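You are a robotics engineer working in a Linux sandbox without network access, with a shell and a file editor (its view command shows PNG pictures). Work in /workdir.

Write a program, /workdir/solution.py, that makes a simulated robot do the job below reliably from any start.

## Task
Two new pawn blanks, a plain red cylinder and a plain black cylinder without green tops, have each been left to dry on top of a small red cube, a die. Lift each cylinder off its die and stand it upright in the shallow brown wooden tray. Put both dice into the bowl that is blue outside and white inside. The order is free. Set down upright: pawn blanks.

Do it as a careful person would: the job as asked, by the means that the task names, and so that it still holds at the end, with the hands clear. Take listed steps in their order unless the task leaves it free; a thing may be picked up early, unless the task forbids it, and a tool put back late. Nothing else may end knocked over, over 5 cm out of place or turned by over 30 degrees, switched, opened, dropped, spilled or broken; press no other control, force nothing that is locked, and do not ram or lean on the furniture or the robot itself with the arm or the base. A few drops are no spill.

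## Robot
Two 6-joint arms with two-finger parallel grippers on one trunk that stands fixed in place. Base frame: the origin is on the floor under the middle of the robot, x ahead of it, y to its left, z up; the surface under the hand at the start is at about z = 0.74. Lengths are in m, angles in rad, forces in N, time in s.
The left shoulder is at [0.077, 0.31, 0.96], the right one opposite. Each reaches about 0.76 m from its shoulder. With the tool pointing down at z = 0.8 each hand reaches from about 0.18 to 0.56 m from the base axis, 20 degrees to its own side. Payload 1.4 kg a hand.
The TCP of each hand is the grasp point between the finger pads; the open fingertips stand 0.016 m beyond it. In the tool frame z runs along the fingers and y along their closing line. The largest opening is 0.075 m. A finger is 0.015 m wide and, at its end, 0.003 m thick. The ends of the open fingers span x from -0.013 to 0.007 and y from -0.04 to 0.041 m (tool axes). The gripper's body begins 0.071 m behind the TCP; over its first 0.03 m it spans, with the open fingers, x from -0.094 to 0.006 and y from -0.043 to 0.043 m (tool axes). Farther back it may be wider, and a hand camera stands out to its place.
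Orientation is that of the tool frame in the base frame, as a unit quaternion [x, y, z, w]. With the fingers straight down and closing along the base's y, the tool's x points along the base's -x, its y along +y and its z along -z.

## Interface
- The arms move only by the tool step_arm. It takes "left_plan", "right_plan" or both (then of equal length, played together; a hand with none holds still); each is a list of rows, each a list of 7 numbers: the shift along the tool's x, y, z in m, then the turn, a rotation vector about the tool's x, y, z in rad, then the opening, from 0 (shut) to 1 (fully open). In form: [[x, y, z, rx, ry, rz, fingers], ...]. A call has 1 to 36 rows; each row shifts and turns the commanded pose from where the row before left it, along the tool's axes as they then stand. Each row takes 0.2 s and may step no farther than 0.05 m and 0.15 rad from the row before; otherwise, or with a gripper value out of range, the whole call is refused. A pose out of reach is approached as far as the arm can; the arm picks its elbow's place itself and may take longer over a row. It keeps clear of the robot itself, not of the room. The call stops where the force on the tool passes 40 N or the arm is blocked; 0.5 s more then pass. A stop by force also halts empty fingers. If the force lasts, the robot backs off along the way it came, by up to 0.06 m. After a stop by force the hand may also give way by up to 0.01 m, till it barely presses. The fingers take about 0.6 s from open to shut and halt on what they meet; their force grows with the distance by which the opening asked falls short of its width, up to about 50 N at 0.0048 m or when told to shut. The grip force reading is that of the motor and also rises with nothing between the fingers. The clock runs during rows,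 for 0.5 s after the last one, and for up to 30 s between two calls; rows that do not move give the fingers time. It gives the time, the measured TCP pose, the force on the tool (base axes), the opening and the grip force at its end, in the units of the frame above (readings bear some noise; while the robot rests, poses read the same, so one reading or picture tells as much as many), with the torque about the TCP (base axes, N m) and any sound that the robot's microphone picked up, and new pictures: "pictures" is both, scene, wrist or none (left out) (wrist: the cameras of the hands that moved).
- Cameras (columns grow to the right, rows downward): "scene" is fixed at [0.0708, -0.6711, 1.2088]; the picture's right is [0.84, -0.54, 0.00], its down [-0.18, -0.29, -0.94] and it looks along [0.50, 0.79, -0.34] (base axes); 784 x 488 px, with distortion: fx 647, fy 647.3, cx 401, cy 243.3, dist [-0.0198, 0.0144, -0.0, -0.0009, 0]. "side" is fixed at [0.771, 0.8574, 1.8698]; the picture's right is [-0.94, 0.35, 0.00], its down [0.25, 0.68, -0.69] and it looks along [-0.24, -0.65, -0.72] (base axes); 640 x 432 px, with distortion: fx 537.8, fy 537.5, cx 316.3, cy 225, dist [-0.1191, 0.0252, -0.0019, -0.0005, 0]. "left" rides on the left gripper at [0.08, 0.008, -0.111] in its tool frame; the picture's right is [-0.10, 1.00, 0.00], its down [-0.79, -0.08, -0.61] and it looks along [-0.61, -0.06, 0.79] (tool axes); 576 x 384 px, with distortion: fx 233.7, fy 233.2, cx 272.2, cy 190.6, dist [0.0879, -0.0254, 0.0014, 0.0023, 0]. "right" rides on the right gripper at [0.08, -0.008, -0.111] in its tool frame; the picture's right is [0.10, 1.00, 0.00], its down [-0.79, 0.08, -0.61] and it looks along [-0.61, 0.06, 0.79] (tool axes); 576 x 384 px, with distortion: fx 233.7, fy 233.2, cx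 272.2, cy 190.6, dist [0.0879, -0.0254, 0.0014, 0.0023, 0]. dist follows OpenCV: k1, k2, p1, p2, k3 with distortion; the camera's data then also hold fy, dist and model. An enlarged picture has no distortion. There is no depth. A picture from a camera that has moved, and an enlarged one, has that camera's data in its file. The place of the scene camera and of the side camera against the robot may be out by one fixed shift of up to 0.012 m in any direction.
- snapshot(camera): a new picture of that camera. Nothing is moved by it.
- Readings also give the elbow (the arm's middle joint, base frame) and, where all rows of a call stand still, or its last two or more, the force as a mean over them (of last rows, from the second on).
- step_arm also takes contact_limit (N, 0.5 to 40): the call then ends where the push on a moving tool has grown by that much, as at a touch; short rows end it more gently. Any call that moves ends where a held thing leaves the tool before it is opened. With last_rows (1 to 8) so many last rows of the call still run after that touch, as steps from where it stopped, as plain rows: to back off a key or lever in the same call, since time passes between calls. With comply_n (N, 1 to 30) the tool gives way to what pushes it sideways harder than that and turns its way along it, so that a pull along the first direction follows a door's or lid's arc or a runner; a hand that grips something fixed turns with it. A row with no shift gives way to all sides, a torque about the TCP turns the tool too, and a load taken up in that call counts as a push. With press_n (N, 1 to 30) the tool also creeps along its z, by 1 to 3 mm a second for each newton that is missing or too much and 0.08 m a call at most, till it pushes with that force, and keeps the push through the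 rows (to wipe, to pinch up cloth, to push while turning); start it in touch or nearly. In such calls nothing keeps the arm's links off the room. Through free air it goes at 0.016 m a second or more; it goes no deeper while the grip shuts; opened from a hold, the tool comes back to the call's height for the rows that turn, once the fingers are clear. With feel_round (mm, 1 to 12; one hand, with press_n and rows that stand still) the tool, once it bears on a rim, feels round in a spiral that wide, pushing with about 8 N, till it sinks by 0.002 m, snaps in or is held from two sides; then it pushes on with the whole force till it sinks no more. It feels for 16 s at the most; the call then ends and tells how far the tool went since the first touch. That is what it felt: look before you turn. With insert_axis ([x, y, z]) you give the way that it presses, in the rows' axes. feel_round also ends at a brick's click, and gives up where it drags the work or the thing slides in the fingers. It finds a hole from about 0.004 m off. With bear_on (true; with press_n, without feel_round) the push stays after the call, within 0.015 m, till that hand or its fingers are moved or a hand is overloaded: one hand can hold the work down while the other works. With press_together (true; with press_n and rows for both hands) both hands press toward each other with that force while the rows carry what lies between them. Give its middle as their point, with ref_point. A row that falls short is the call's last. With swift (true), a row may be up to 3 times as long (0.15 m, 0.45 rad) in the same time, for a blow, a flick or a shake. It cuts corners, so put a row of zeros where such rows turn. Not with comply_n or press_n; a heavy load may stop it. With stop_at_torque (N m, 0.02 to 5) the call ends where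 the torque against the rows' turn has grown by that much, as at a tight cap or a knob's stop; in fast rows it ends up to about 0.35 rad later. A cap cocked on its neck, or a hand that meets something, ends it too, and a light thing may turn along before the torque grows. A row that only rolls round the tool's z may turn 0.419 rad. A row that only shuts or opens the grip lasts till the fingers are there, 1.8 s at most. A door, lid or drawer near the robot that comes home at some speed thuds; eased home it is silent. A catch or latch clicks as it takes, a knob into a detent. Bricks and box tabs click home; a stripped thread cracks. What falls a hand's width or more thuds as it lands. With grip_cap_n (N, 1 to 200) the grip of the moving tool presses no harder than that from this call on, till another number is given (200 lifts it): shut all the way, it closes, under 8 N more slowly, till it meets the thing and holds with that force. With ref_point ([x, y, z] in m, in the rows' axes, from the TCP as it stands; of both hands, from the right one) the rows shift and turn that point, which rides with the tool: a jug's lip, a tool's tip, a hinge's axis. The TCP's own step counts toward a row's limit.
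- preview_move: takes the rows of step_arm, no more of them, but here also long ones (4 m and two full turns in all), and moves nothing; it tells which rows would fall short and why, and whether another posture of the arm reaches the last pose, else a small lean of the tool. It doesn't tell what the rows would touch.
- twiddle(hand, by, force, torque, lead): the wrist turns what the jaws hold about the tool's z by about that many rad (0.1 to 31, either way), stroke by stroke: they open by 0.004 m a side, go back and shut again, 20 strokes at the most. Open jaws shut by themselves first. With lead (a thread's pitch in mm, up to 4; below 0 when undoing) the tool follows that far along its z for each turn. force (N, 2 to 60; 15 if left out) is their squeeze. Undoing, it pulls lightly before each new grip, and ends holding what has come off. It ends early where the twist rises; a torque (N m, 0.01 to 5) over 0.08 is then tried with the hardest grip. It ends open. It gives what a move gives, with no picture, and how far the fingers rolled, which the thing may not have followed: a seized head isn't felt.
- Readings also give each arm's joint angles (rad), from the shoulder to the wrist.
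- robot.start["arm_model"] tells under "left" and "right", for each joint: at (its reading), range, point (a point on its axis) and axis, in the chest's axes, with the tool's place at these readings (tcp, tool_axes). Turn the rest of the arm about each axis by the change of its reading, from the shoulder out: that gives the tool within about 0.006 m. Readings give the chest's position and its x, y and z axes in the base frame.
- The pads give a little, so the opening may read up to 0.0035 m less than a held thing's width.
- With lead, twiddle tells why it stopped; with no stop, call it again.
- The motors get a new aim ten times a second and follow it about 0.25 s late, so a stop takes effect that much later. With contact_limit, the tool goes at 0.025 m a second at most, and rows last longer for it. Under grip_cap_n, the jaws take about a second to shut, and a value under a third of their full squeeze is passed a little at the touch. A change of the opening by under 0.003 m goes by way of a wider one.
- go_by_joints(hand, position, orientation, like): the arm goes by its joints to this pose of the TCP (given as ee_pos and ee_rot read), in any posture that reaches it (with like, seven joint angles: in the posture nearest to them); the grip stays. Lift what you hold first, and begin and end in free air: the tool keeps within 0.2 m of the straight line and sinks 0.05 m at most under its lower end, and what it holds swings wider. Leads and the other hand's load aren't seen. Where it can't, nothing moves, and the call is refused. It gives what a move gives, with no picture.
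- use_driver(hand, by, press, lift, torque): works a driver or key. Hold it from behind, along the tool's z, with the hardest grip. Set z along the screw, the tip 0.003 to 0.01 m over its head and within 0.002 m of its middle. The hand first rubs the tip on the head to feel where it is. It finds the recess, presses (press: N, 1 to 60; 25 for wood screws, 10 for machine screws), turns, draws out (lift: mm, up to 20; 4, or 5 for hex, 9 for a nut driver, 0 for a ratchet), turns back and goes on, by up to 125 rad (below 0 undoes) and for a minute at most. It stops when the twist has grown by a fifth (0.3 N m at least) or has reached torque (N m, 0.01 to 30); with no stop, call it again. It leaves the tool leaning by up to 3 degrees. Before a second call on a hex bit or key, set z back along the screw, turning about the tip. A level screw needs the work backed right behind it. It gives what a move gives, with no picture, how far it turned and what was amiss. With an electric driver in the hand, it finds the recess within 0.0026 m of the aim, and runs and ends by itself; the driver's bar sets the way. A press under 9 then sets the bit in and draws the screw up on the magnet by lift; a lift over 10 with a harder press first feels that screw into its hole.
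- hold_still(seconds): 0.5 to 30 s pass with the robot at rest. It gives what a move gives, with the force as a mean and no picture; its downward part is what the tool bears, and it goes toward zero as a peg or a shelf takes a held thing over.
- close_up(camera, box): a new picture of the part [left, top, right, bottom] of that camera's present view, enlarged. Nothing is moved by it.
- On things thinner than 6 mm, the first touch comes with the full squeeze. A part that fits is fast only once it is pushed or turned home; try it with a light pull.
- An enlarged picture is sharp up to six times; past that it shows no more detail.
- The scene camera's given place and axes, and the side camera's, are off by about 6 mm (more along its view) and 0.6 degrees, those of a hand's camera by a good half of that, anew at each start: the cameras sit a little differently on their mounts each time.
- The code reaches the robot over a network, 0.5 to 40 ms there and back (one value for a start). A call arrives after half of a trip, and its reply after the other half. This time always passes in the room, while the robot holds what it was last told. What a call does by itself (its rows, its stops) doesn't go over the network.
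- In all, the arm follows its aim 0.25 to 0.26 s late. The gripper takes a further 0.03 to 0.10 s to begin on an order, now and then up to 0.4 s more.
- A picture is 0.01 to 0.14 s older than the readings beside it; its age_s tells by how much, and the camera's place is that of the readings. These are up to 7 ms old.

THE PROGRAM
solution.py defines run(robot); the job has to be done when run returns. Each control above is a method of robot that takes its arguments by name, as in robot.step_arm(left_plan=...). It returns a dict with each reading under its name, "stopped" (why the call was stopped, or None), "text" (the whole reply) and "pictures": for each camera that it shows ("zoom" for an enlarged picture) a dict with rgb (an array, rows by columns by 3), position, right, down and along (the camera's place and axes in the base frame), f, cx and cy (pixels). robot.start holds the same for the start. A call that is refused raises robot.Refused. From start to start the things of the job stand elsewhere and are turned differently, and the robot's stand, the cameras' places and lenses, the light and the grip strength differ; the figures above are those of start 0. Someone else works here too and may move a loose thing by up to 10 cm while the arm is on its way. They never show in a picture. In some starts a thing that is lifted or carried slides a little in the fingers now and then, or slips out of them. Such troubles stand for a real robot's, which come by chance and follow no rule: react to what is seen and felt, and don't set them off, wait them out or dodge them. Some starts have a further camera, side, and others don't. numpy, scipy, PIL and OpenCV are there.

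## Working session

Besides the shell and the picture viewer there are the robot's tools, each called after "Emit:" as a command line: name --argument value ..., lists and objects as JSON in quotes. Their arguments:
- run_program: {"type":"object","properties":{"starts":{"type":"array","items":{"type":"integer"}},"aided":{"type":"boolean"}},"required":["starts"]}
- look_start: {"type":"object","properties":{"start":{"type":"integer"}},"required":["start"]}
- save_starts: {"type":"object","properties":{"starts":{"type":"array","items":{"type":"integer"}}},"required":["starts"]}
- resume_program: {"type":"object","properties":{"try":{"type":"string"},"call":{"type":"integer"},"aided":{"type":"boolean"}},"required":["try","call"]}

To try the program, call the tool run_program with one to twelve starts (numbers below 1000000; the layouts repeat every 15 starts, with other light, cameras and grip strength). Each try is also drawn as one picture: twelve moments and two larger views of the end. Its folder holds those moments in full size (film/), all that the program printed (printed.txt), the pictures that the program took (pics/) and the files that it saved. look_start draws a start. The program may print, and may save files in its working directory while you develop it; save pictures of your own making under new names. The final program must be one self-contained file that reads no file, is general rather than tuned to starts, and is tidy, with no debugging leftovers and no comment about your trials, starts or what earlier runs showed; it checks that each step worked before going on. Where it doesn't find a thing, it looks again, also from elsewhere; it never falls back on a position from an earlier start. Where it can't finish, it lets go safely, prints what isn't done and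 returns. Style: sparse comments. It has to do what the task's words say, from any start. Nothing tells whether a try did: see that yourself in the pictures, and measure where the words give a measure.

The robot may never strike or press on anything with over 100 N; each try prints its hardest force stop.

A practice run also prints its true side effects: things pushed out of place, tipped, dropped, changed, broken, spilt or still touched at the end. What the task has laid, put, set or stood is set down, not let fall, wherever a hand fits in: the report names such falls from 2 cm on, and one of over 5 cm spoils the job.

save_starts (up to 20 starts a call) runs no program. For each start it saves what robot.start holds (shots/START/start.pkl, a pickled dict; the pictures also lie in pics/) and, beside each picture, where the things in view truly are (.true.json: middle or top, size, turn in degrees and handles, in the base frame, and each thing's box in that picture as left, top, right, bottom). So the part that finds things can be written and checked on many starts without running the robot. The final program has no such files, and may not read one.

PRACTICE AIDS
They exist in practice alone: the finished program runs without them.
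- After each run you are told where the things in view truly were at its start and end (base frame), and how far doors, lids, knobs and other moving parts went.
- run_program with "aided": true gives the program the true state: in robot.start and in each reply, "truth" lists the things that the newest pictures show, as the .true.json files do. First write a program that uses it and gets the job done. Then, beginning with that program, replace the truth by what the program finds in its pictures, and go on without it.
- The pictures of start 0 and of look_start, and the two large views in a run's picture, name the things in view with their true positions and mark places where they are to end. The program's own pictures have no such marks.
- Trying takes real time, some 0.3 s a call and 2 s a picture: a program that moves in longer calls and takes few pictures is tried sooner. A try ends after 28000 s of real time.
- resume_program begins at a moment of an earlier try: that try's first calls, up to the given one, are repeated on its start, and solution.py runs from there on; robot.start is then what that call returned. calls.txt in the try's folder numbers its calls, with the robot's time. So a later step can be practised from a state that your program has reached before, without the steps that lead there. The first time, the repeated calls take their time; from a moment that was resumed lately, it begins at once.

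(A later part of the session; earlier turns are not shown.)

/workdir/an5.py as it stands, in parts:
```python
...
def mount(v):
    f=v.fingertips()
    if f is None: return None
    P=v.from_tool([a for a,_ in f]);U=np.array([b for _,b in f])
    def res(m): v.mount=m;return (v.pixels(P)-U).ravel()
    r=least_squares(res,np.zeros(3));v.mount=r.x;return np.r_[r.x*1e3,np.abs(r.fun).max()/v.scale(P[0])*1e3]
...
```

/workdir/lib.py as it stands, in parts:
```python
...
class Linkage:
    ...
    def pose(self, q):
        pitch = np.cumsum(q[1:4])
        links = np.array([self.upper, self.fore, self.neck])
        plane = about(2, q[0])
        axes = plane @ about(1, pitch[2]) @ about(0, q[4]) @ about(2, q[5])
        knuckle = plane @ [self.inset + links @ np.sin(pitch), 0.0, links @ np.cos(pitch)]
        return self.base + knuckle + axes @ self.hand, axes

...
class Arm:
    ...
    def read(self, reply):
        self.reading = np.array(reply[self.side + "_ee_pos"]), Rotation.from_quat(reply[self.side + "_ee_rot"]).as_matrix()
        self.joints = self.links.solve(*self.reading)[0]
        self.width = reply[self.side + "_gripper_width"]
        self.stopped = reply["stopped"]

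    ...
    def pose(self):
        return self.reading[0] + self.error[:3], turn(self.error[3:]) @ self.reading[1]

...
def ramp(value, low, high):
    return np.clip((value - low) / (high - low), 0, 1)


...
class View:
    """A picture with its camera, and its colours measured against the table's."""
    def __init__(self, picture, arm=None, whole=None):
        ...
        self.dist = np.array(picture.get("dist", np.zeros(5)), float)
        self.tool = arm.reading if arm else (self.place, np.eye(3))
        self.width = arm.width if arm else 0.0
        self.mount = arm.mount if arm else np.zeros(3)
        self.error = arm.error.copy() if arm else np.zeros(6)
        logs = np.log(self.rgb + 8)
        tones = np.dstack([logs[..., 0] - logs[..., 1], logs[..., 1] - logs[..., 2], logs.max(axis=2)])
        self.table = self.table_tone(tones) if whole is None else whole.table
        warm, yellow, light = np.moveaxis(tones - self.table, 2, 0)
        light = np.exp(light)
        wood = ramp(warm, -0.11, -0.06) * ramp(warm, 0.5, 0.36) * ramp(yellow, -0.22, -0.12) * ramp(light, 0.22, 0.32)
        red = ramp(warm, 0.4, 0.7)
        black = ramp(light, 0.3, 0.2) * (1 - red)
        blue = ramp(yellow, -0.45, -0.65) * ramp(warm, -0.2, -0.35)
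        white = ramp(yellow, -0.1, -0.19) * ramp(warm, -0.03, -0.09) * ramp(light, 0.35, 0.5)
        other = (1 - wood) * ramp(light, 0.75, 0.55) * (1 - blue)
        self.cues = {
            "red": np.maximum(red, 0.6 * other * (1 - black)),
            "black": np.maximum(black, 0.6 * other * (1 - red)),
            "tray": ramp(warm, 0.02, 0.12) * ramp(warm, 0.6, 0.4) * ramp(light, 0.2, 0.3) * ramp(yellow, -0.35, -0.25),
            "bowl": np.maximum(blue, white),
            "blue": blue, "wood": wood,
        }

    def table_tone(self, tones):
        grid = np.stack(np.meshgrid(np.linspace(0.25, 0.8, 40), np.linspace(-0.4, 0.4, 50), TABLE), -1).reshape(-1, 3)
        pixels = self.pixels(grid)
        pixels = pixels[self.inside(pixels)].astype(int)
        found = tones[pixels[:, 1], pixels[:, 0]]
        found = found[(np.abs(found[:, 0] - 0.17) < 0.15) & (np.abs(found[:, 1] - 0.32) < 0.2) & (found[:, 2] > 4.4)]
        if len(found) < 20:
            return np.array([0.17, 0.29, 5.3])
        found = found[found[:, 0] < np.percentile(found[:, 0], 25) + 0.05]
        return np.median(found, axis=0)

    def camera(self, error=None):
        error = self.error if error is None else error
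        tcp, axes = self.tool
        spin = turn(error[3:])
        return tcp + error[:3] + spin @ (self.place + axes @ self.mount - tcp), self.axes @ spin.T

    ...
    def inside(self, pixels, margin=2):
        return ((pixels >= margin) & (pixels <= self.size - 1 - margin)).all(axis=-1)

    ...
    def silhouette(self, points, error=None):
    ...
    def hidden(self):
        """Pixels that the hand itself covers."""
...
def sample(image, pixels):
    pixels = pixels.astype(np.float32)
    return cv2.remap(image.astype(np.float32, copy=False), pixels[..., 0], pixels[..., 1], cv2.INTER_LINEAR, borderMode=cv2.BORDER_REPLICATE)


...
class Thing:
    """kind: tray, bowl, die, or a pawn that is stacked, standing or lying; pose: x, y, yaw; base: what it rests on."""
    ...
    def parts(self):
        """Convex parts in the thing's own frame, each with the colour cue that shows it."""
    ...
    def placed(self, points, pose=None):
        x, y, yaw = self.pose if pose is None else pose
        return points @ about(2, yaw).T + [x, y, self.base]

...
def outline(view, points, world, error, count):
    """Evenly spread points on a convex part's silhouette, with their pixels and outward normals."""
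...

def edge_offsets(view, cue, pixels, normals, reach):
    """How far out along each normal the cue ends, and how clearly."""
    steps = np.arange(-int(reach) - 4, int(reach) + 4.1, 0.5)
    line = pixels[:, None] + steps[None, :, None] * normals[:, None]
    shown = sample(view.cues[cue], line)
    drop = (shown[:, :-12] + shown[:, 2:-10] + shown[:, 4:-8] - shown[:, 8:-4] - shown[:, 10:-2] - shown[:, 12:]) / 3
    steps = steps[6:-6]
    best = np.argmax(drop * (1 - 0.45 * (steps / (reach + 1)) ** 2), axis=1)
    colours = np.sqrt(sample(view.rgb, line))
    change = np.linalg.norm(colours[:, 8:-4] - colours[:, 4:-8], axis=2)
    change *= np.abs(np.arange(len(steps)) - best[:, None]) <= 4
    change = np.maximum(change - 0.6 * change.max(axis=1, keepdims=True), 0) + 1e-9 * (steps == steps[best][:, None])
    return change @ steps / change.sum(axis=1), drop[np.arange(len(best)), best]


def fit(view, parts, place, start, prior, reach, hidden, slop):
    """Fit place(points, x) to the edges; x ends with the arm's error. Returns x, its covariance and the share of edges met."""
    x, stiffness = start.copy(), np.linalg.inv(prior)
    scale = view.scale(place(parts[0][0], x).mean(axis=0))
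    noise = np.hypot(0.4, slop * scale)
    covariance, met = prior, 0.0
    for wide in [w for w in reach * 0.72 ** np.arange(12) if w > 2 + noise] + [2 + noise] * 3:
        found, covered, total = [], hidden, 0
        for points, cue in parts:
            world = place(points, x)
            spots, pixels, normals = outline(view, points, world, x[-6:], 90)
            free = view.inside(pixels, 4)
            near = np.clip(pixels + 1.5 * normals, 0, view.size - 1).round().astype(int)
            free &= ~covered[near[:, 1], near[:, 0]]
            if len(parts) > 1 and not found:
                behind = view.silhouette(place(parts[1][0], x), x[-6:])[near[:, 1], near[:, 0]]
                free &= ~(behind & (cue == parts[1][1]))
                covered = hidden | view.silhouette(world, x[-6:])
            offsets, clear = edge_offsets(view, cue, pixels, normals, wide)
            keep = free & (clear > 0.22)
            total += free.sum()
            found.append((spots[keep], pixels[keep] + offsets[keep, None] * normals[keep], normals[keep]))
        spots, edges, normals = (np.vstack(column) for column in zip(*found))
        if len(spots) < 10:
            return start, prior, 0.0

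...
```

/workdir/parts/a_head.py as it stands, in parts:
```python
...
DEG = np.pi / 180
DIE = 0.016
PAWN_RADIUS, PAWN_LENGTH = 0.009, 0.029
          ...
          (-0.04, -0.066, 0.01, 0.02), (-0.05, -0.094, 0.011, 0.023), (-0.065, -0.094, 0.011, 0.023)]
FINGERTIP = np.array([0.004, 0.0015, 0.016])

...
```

View /workdir/v/a.png

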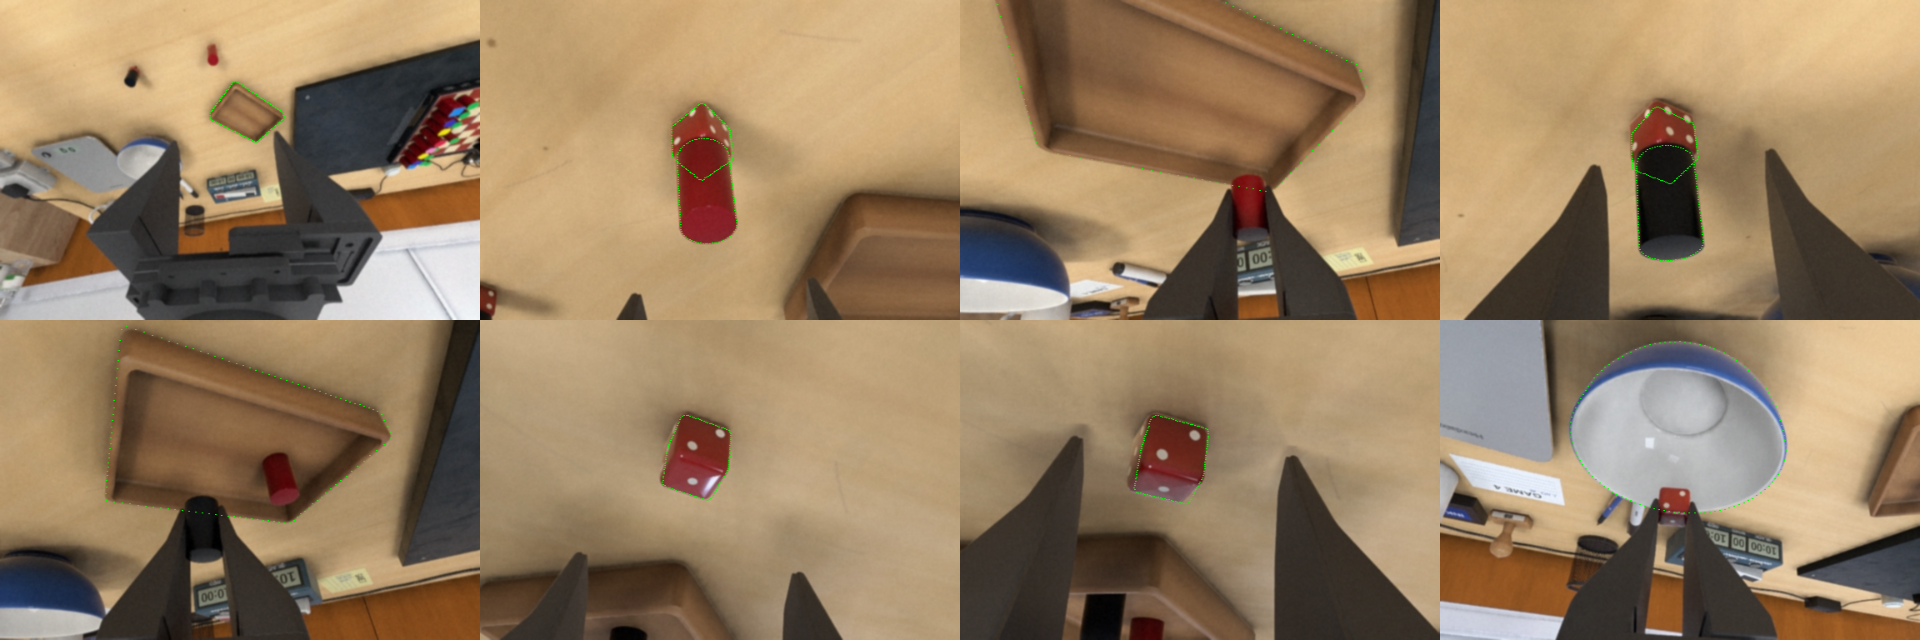

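```bash
cd /workdir && python3 - <<'E'
s=open('parts/a_head.py').read()
s=s.replace("FINGERTIP = np.array([0.004, 0.0015, 0.016])","FINGERTIP = np.array([0.0058, 0.0019, 0.0152])")
open('parts/a_head.py','w').write(s)
s=open('parts/c_view.py').read()
a=s.index("        self.cues = {");b=s.index("    def table_tone")
s=s[:a]+'''        reddish = 0.65 * ramp(warm, 0.07, 0.22) + 0.35 * red
        self.cues = {
            "red": np.maximum(reddish, 0.7 * other) * (1 - black * ramp(warm, 0.3, 0.15)),
            "black": np.maximum(black, 0.7 * other * ramp(warm, 0.3, 0.1)),
            "tray": ramp(warm, 0.02, 0.12) * ramp(warm, 0.6, 0.4) * ramp(light, 0.2, 0.3) * ramp(yellow, -0.35, -0.25),
            "bowl": np.maximum(blue, white),
        }
        self.masks = {"red": red > 0.5, "black": black > 0.5, "blue": blue > 0.5, "white": white > 0.5, "wood": wood > 0.5}
        self.hand = self.hidden()

'''+s[b:]
open('parts/c_view.py','w').write(s)

s=open('parts/d_fit.py').read()
a=s.index("def edge_offsets")
s=s[:a]+'''def edge_offsets(view, cue, pixels, normals, reach):
    """How far out along each normal the cue ends, and how clearly."""
    steps = np.arange(-int(reach) - 4, int(reach) + 4.1, 0.5)
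    line = pixels[:, None] + steps[None, :, None] * normals[:, None]
    shown = sample(cue, line)
    drop = (shown[:, :-12] + shown[:, 2:-10] + shown[:, 4:-8] - shown[:, 8:-4] - shown[:, 10:-2] - shown[:, 12:]) / 3
    steps = steps[6:-6]
    best = np.argmax(drop * (1 - 0.45 * (steps / (reach + 1)) ** 2), axis=1)
    colours = sample(view.rgb, line)
    change = np.linalg.norm(colours[:, 8:-4] - colours[:, 4:-8], axis=2)
    change *= np.abs(np.arange(len(steps)) - best[:, None]) <= 4
    change = np.maximum(change - 0.6 * change.max(axis=1, keepdims=True), 0) + 1e-9 * (steps == steps[best][:, None])
    return change @ steps / change.sum(axis=1), drop[np.arange(len(best)), best]


def disc(radius):
    return cv2.getStructuringElement(cv2.MORPH_ELLIPSE, (2 * int(radius) + 1,) * 2)


def fit(view, parts, place, start, mean, prior, reach, slop):
    """Fit place(points, x) to the picture's edges; x ends with the camera's error.

    Returns x, its covariance and the share of the visible outline that lies on an edge.
    """
    x, stiffness = start.copy(), np.linalg.inv(prior)
    scale = view.scale(place(parts[0][0], x).mean(axis=0))
    noise = np.hypot(0.4, slop * scale)
    for wide in [w for w in reach * 0.7 ** np.arange(12) if w > 2 + noise] + [2 + noise] * 3:
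        found, covered, total = [], view.hand, 0
        for points, cue in parts:
            world = place(points, x)
            spots, pixels, normals = outline(view, points, world, x[-6:], 90)
            column, row = np.clip(pixels + 1.5 * normals, 0, view.size - 1).round().astype(int).T
            free = view.inside(pixels, 4) & ~covered[row, column]
            if len(parts) > 1 and not found:
                covered = covered | view.silhouette(world, x[-6:])
                if cue == parts[1][1]:
                    free &= ~view.silhouette(place(parts[1][0], x), x[-6:])[row, column]
            offsets, clear = edge_offsets(view, view.cue(cue, scale), pixels, normals, wide)
            keep = free & (clear > 0.22)
            total += free.sum()
            found.append((spots[keep], pixels[keep] + offsets[keep, None] * normals[keep], normals[keep]))
        spots, edges, normals = (np.vstack(column) for column in zip(*found))
        if len(spots) < 10:
            return start, prior, 0.0

        def misses(x):
            return ((view.pixels(place(spots, x), x[-6:]) - edges) * normals).sum(axis=1)

        miss = misses(x)
        slope = np.stack([(misses(x + 1e-5 * unit) - miss) / 1e-5 for unit in np.eye(len(x))], 1)
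        step, spread = np.zeros(len(x)), max(noise, wide / 3 - 0.3)
        for _ in range(3):
            weights = 1 / (1 + ((miss + slope @ step) / (1.5 * spread)) ** 2) / (8 * spread**2)
            covariance = np.linalg.inv(stiffness + slope.T @ (weights[:, None] * slope))
            step = covariance @ (stiffness @ (mean - x) - slope.T @ (weights * miss))
        x = x + step
    return x, covariance, (np.abs(misses(x)) < 0.4 + 2 * noise).sum() / max(total, 45)

'''
open('parts/d_fit.py','w').write(s)
s=open('parts/c_view.py').read()
s=s.replace('''    def table_tone(self, tones):''','''    def cue(self, name, scale):
        """The red cue comes with the pips of a die closed over."""
        if name != "red":
            return self.cues[name]
        radius = min(int(0.0017 * scale + 0.5), 12)
        if radius not in self.cues:
            self.cues[radius] = cv2.morphologyEx(self.cues[name].astype(np.float32), cv2.MORPH_CLOSE, disc(radius))
        return self.cues[radius]

    def table_tone(self, tones):''')
s=s.replace("np.moveaxis(tones - self.table, 2, 0)","np.moveaxis(tones - self.table.astype(np.float32), 2, 0)")
open('parts/c_view.py','w').write(s)
E
cat parts/a_head.py parts/b_arm.py parts/c_view.py parts/d_fit.py > lib.py
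cat > an8.py <<'E'
import pickle,numpy as np,cv2,sys,time,json
import lib
from lib import *
from an5 import mount
from types import SimpleNamespace as NS
from PIL import Image
np.set_printoptions(precision=1,suppress=True,linewidth=200,floatmode='fixed',sign=' ')
def draw(v,t,err):
    im=v.rgb.astype(np.uint8).copy()
    for p,_ in t.parts():
        _,px,_=outline(v,p,t.placed(p),err,120)
        for u in px:
            if v.inside(u): im[int(u[1]+.5),int(u[0]+.5)]=(0,255,0)
    return im
if __name__=='__main__':
 ims=[];SH=[]
 for s in (0,6,10):
    L=pickle.load(open(f'runs/004_start{s}/log.pkl','rb'));mt={};err={'left':np.zeros(6),'right':np.zeros(6)}
    T=[t for c in('scene','side','left') for t in json.load(open(f'shots/{s}/pics/000_{c}.true.json'))['things']]
    cy=sorted({tuple(t['centre']) for t in T if t['name']=='pawn blank'},key=lambda p:-p[1]);n={'cyl':0,'die':0}
    for i,e in enumerate(L):
        A=NS(reading=e['read'],width=e['width'],error=err[e['side']],mount=mt.get(e['side'],np.zeros(3)))
        if e['tag']=='end': continue
        w=View(e['pic'],A);v=View(e['zoom'],A,w) if 'zoom' in e else w
        tag=e['tag']
        if tag=='tips': mt[e['side']]=mount(v)[:3]/1e3;continue
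        if tag[:3] in n and tag[4:] in('hover','at'):
            k=n[tag[:3]]//2;n[tag[:3]]+=1
            t=Thing('stacked' if tag[:3]=='cyl' else 'die',[*cy[k][:2],0],['red','black'][k] if tag[:3]=='cyl' else 'red')
            if tag[:3]=='die':
                tt=min([x for x in e['truth'] if x['name']=='dice'],key=lambda x:np.linalg.norm(np.array(x['centre'])-cy[k]));t.pose[:]=*tt['centre'][:2],tt['yaw']*DEG
        elif tag in('tray_hover','survey'):
            tt=[x for x in e['truth'] if 'top' in x][0];t=Thing('tray',[*tt['top'][:2],tt['yaw']*DEG])
        elif tag=='bowl_hover':
            tt=[x for x in e['truth'] if x['name']=='bowl'][0];t=Thing('bowl',[*tt['centre'][:2],0])
        else: continue
        prior=np.diag(np.array([.0004,.0004,.3*DEG]+[.007]*3+([4*DEG]*3 if tag=='survey' else [1*DEG]*3))**2);t0=time.time()
        m=np.r_[t.pose,0,0,0,A.error[3:]];st=np.r_[t.pose,A.error]
        if t.small:
            msk=(v.masks['red']|(v.masks['black'] if t.colour=='black' else False))&~v.hand
            c,lab,stats,cen=cv2.connectedComponentsWithStats(msk.astype(np.uint8));P=t.points().mean(0) if t.kind=='die' else t.foot+[0,0,.0225]
            u=v.pixels(P)[0];j=min([j for j in range(1,c) if stats[j,4]>1500],key=lambda j:np.linalg.norm(cen[j]-u))
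            st[3:6]+=(np.r_[cen[j]-u,0]/-v.scale(P))@v.camera()[1]
        x,c,met=fit(v,t.parts(),lambda p,x:t.placed(p,x[:3]),st,m,prior,14 if t.small else 50 if tag!='survey' else 25,.00015 if t.small else .0007)
        t.pose=x[:3];sd=np.sqrt(np.diag(c))
        if met>.5: err[e['side']]=x[3:]
        o=''
        if t.kind=='stacked':
            def pl(p,y):
                p=p.copy();cyl=np.abs(np.hypot(p[:,0],p[:,1])-PAWN_RADIUS)<5e-5;cyl&=p[:,2]>DIE-1e-6
                p[cyl,:2]*=1+y[0];p[cyl,2]+=(p[cyl,2]-DIE)*y[1];return t.placed(p,y[2:5])
            pr=np.zeros((11,11));pr[2:,2:]=prior;pr[0,0]=pr[1,1]=.05**2
            y,_,m2=fit(v,t.parts(),pl,np.r_[0,0,x],np.r_[0,0,m],pr,4,.00015);o=f'D {18*(1+y[0]):.2f} L {29*(1+y[1]):.2f} {m2:.2f}'
        print(s,f'{i:2d} {tag:11s}{e["side"]:6s} d',x[3:6]*1e3,'w',x[6:]/DEG,f'met {met:.2f}',o)
        if t.small and (s==0 or t.kind=='die'):
            u=v.pixels(t.points().mean(0),x[3:])[0].astype(int);ims.append(cv2.resize(cv2.getRectSubPix(draw(v,t,x[3:]),(160,220),(int(u[0]),int(u[1]))),(240,330)))
 Image.fromarray(np.vstack([np.hstack(ims[:8]),np.hstack(ims[8:])])).save('v/a.png')
E
python3 an8.py
```

```text
0  2 survey     left   d [ 1.6 -0.1 -0.1] w [ 3.3 -1.0  1.1] met 1.00 
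0  3 cyl_hover  left   d [ 0.4  2.5 -1.5] w [ 3.2 -0.3  1.3] met 0.91 D 18.68 L 30.02 0.97
0  4 cyl_at     left   d [ 1.8  1.9 -2.8] w [ 3.3 -0.3  1.8] met 0.80 D 18.65 L 30.75 0.94
0  6 tray_hover left   d [-0.8 -1.7 -3.0] w [ 3.1  0.0  1.8] met 0.95 
0  9 cyl_hover  left   d [ 1.7  5.0 -2.8] w [ 2.7 -0.8  1.7] met 0.85 D 17.33 L 31.96 0.92
0 10 cyl_at     left   d [ 2.3  2.5 -5.1] w [ 3.1 -0.1  1.5] met 0.88 D 18.41 L 30.54 0.98
0 12 tray_hover left   d [ 0.5  0.0 -2.7] w [ 3.1  0.2  1.7] met 0.95 
0 15 survey     right  d [-1.1 -1.0  7.6] w [ 0.1 -1.8  3.1] met 0.95 
0 16 die_hover  right  d [-5.1  3.7  6.8] w [-0.4 -1.8  2.8] met 0.78 
0 17 die_at     right  d [-8.8  3.0  6.5] w [-0.6 -1.8  3.1] met 0.74 
0 19 bowl_hover right  d [-1.6  0.7  2.5] w [-1.6 -2.8  3.2] met 0.92 
0 22 die_hover  right  d [-3.7  3.1  7.3] w [-1.9 -2.8  2.6] met 0.86 
0 23 die_at     right  d [-5.8 -0.2  7.7] w [-1.7 -2.8  2.9] met 0.88 
0 25 bowl_hover right  d [-2.8  1.8  2.2] w [-1.9 -3.2  3.0] met 0.94 
0 28 survey     right  d [-2.4  0.0  6.2] w [-0.3 -2.3  3.1] met 0.95 
6  2 survey     left   d [-2.6 -0.4  0.5] w [-2.0 -0.5 -1.4] met 0.93 
6  3 cyl_hover  left   d [-1.6 -3.1  4.4] w [-0.4 -1.1 -0.8] met 0.90 D 18.52 L 30.40 0.93
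6  4 cyl_at     left   d [-3.8 -1.4  4.6] w [-0.2 -1.1 -0.4] met 0.96 D 18.51 L 29.45 1.00
6  6 tray_hover left   d [-5.5 -0.1 -8.4] w [-0.4 -1.1 -0.3] met 0.29 
6  9 cyl_hover  left   d [-5.7  0.4  5.7] w [-0.8 -1.3 -0.4] met 0.88 D 17.38 L 30.97 0.95
6 10 cyl_at     left   d [-3.9 -0.7  3.4] w [ 0.7 -0.1 -0.3] met 0.93 D 18.37 L 30.26 1.00
6 12 tray_hover left   d [-2.1 -1.6  9.5] w [ 0.6 -1.1 -1.3] met 1.00 
6 15 survey     right  d [-0.5 -0.6 -1.0] w [-2.2  2.6  0.2] met 0.92 
6 16 die_hover  right  d [ -1.1 -13.5  -1.5] w [-2.5  2.6  0.8] met 0.91 
6 17 die_at     right  d [  0.5 -15.6  -1.5] w [-2.8  2.3  1.0] met 0.84 
6 19 bowl_hover right  d [  0.6  -5.7 -10.6] w [-2.3  2.2  0.9] met 0.94 
6 22 die_hover  right  d [-0.6 -7.7 -3.0] w [-2.8  2.1  0.8] met 0.88 
6 23 die_at     right  d [ -2.8 -10.0  -1.0] w [-2.6  2.3  0.8] met 0.88 
6 25 bowl_hover right  d [-0.3 -4.2 -9.0] w [-2.2  2.5  0.7] met 1.00 
6 28 survey     right  d [-0.2  0.3  0.0] w [-2.2  2.9  0.1] met 0.98 
10  2 survey     left   d [-2.1 -2.1  0.9] w [ 0.5  0.8  1.7] met 0.93 
10  3 cyl_hover  left   d [-1.4  0.4 -0.5] w [-0.4  1.1  2.1] met 0.87 D 18.66 L 30.72 0.98
10  4 cyl_at     left   d [-0.3  1.7 -1.3] w [-0.8  1.0  2.6] met 0.77 D 18.40 L 30.67 0.87
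10  6 tray_hover left   d [ 0.0 -1.0 -1.5] w [-0.6  1.2  1.7] met 0.95 
10  9 cyl_hover  left   d [-1.8  6.1 -1.0] w [-0.9  0.7  1.7] met 0.85 D 18.04 L 31.51 0.97
10 10 cyl_at     left   d [-0.7  4.0 -3.4] w [-0.2  1.0  1.8] met 0.80 D 18.30 L 30.85 0.89
10 12 tray_hover left   d [ 0.4 -0.4 -0.2] w [-1.0  0.9  1.0] met 0.95 
10 15 survey     right  d [-2.9 -3.7 -0.7] w [-0.5  0.7 -1.2] met 0.95 
10 16 die_hover  right  d [  0.9 -18.1  -2.5] w [-0.9  0.9 -1.0] met 0.94 Traceback (most recent call last):
  File "/workdir/an8.py", line 42, in <module>
    u=v.pixels(P)[0];j=min([j for j in range(1,c) if stats[j,4]>1500],key=lambda j:np.linalg.norm(cen[j]-u))
                       ~~~^^^^^^^^^^^^^^^^^^^^^^^^^^^^^^^^^^^^^^^^^^^^^^^^^^^^^^^^^^^^^^^^^^^^^^^^^^^^^^^^^^
ValueError: min() iterable argument is empty
```

View /workdir/v/a.png

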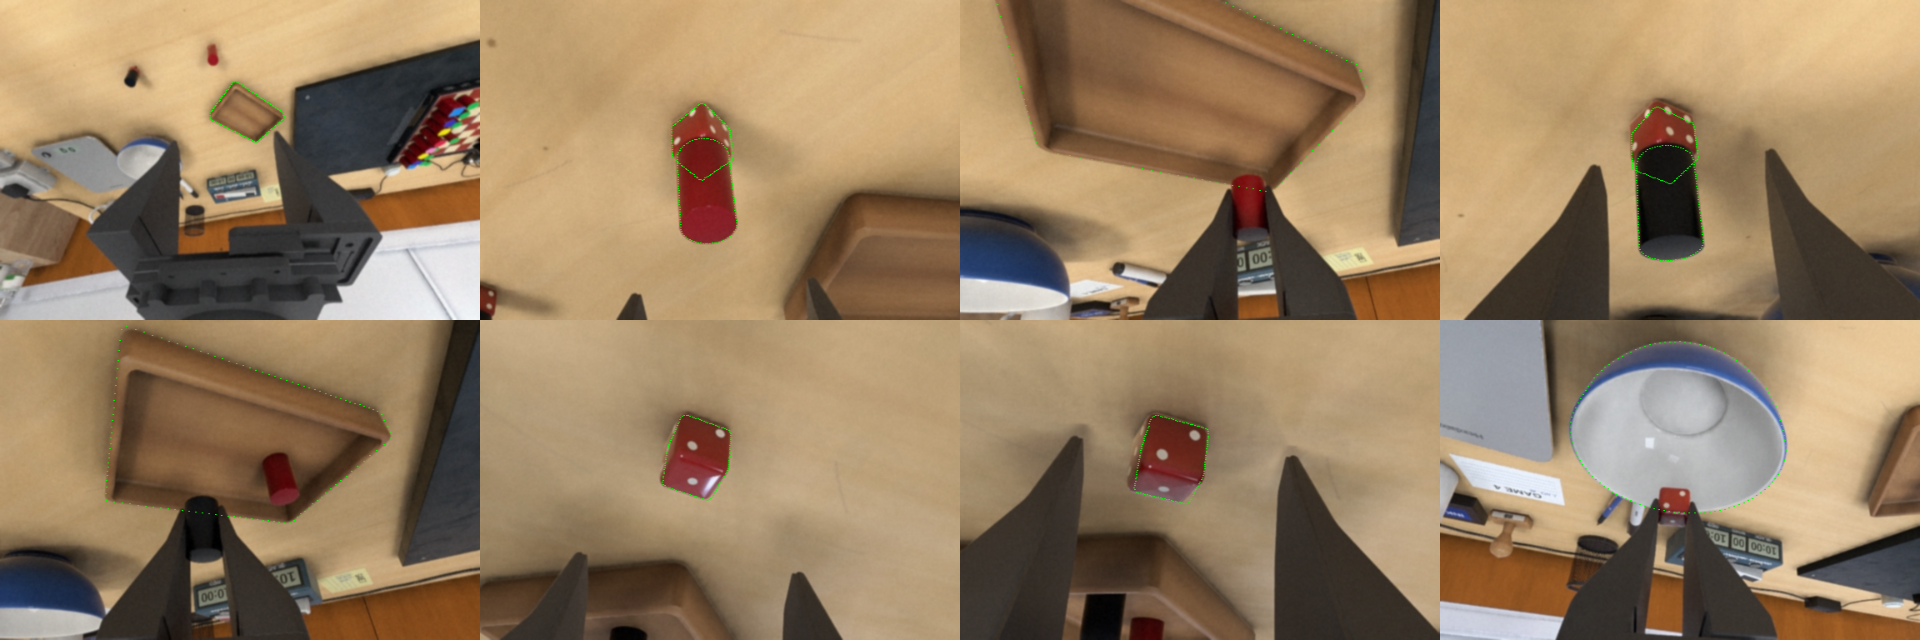

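```bash
cd /workdir && sed -i 's/if stats\[j,4\]>1500\]/if stats[j,4]>100]/; s/msk=(v.masks\[.red.\]|(v.masks\[.black.\] if t.colour==.black. else False))&~v.hand/msk=(v.masks["red"]|(v.masks["black"]\&~v.hand if t.colour=="black" else False))/' an8.py && python3 an8.py | tail -7
```

```text
10 16 die_hover  right  d [  0.9 -18.1  -2.5] w [-0.9  0.9 -1.0] met 0.94 
10 17 die_at     right  d [  1.5 -16.6  -3.7] w [-1.3  0.9 -0.3] met 0.91 
10 19 bowl_hover right  d [-2.4 -4.1 -6.7] w [-1.1  0.5 -0.4] met 0.91 
10 22 die_hover  right  d [-2.2 -6.2 -2.0] w [-1.2  0.7 -0.5] met 0.93 
10 23 die_at     right  d [-3.4 -9.4 -1.1] w [-0.8  0.9 -0.3] met 0.87 
10 25 bowl_hover right  d [-1.9 -5.0 -5.8] w [-0.8  0.4 -0.4] met 1.00 
10 28 survey     right  d [-1.8 -4.9  1.9] w [-0.6  0.8 -1.1] met 0.95 
```

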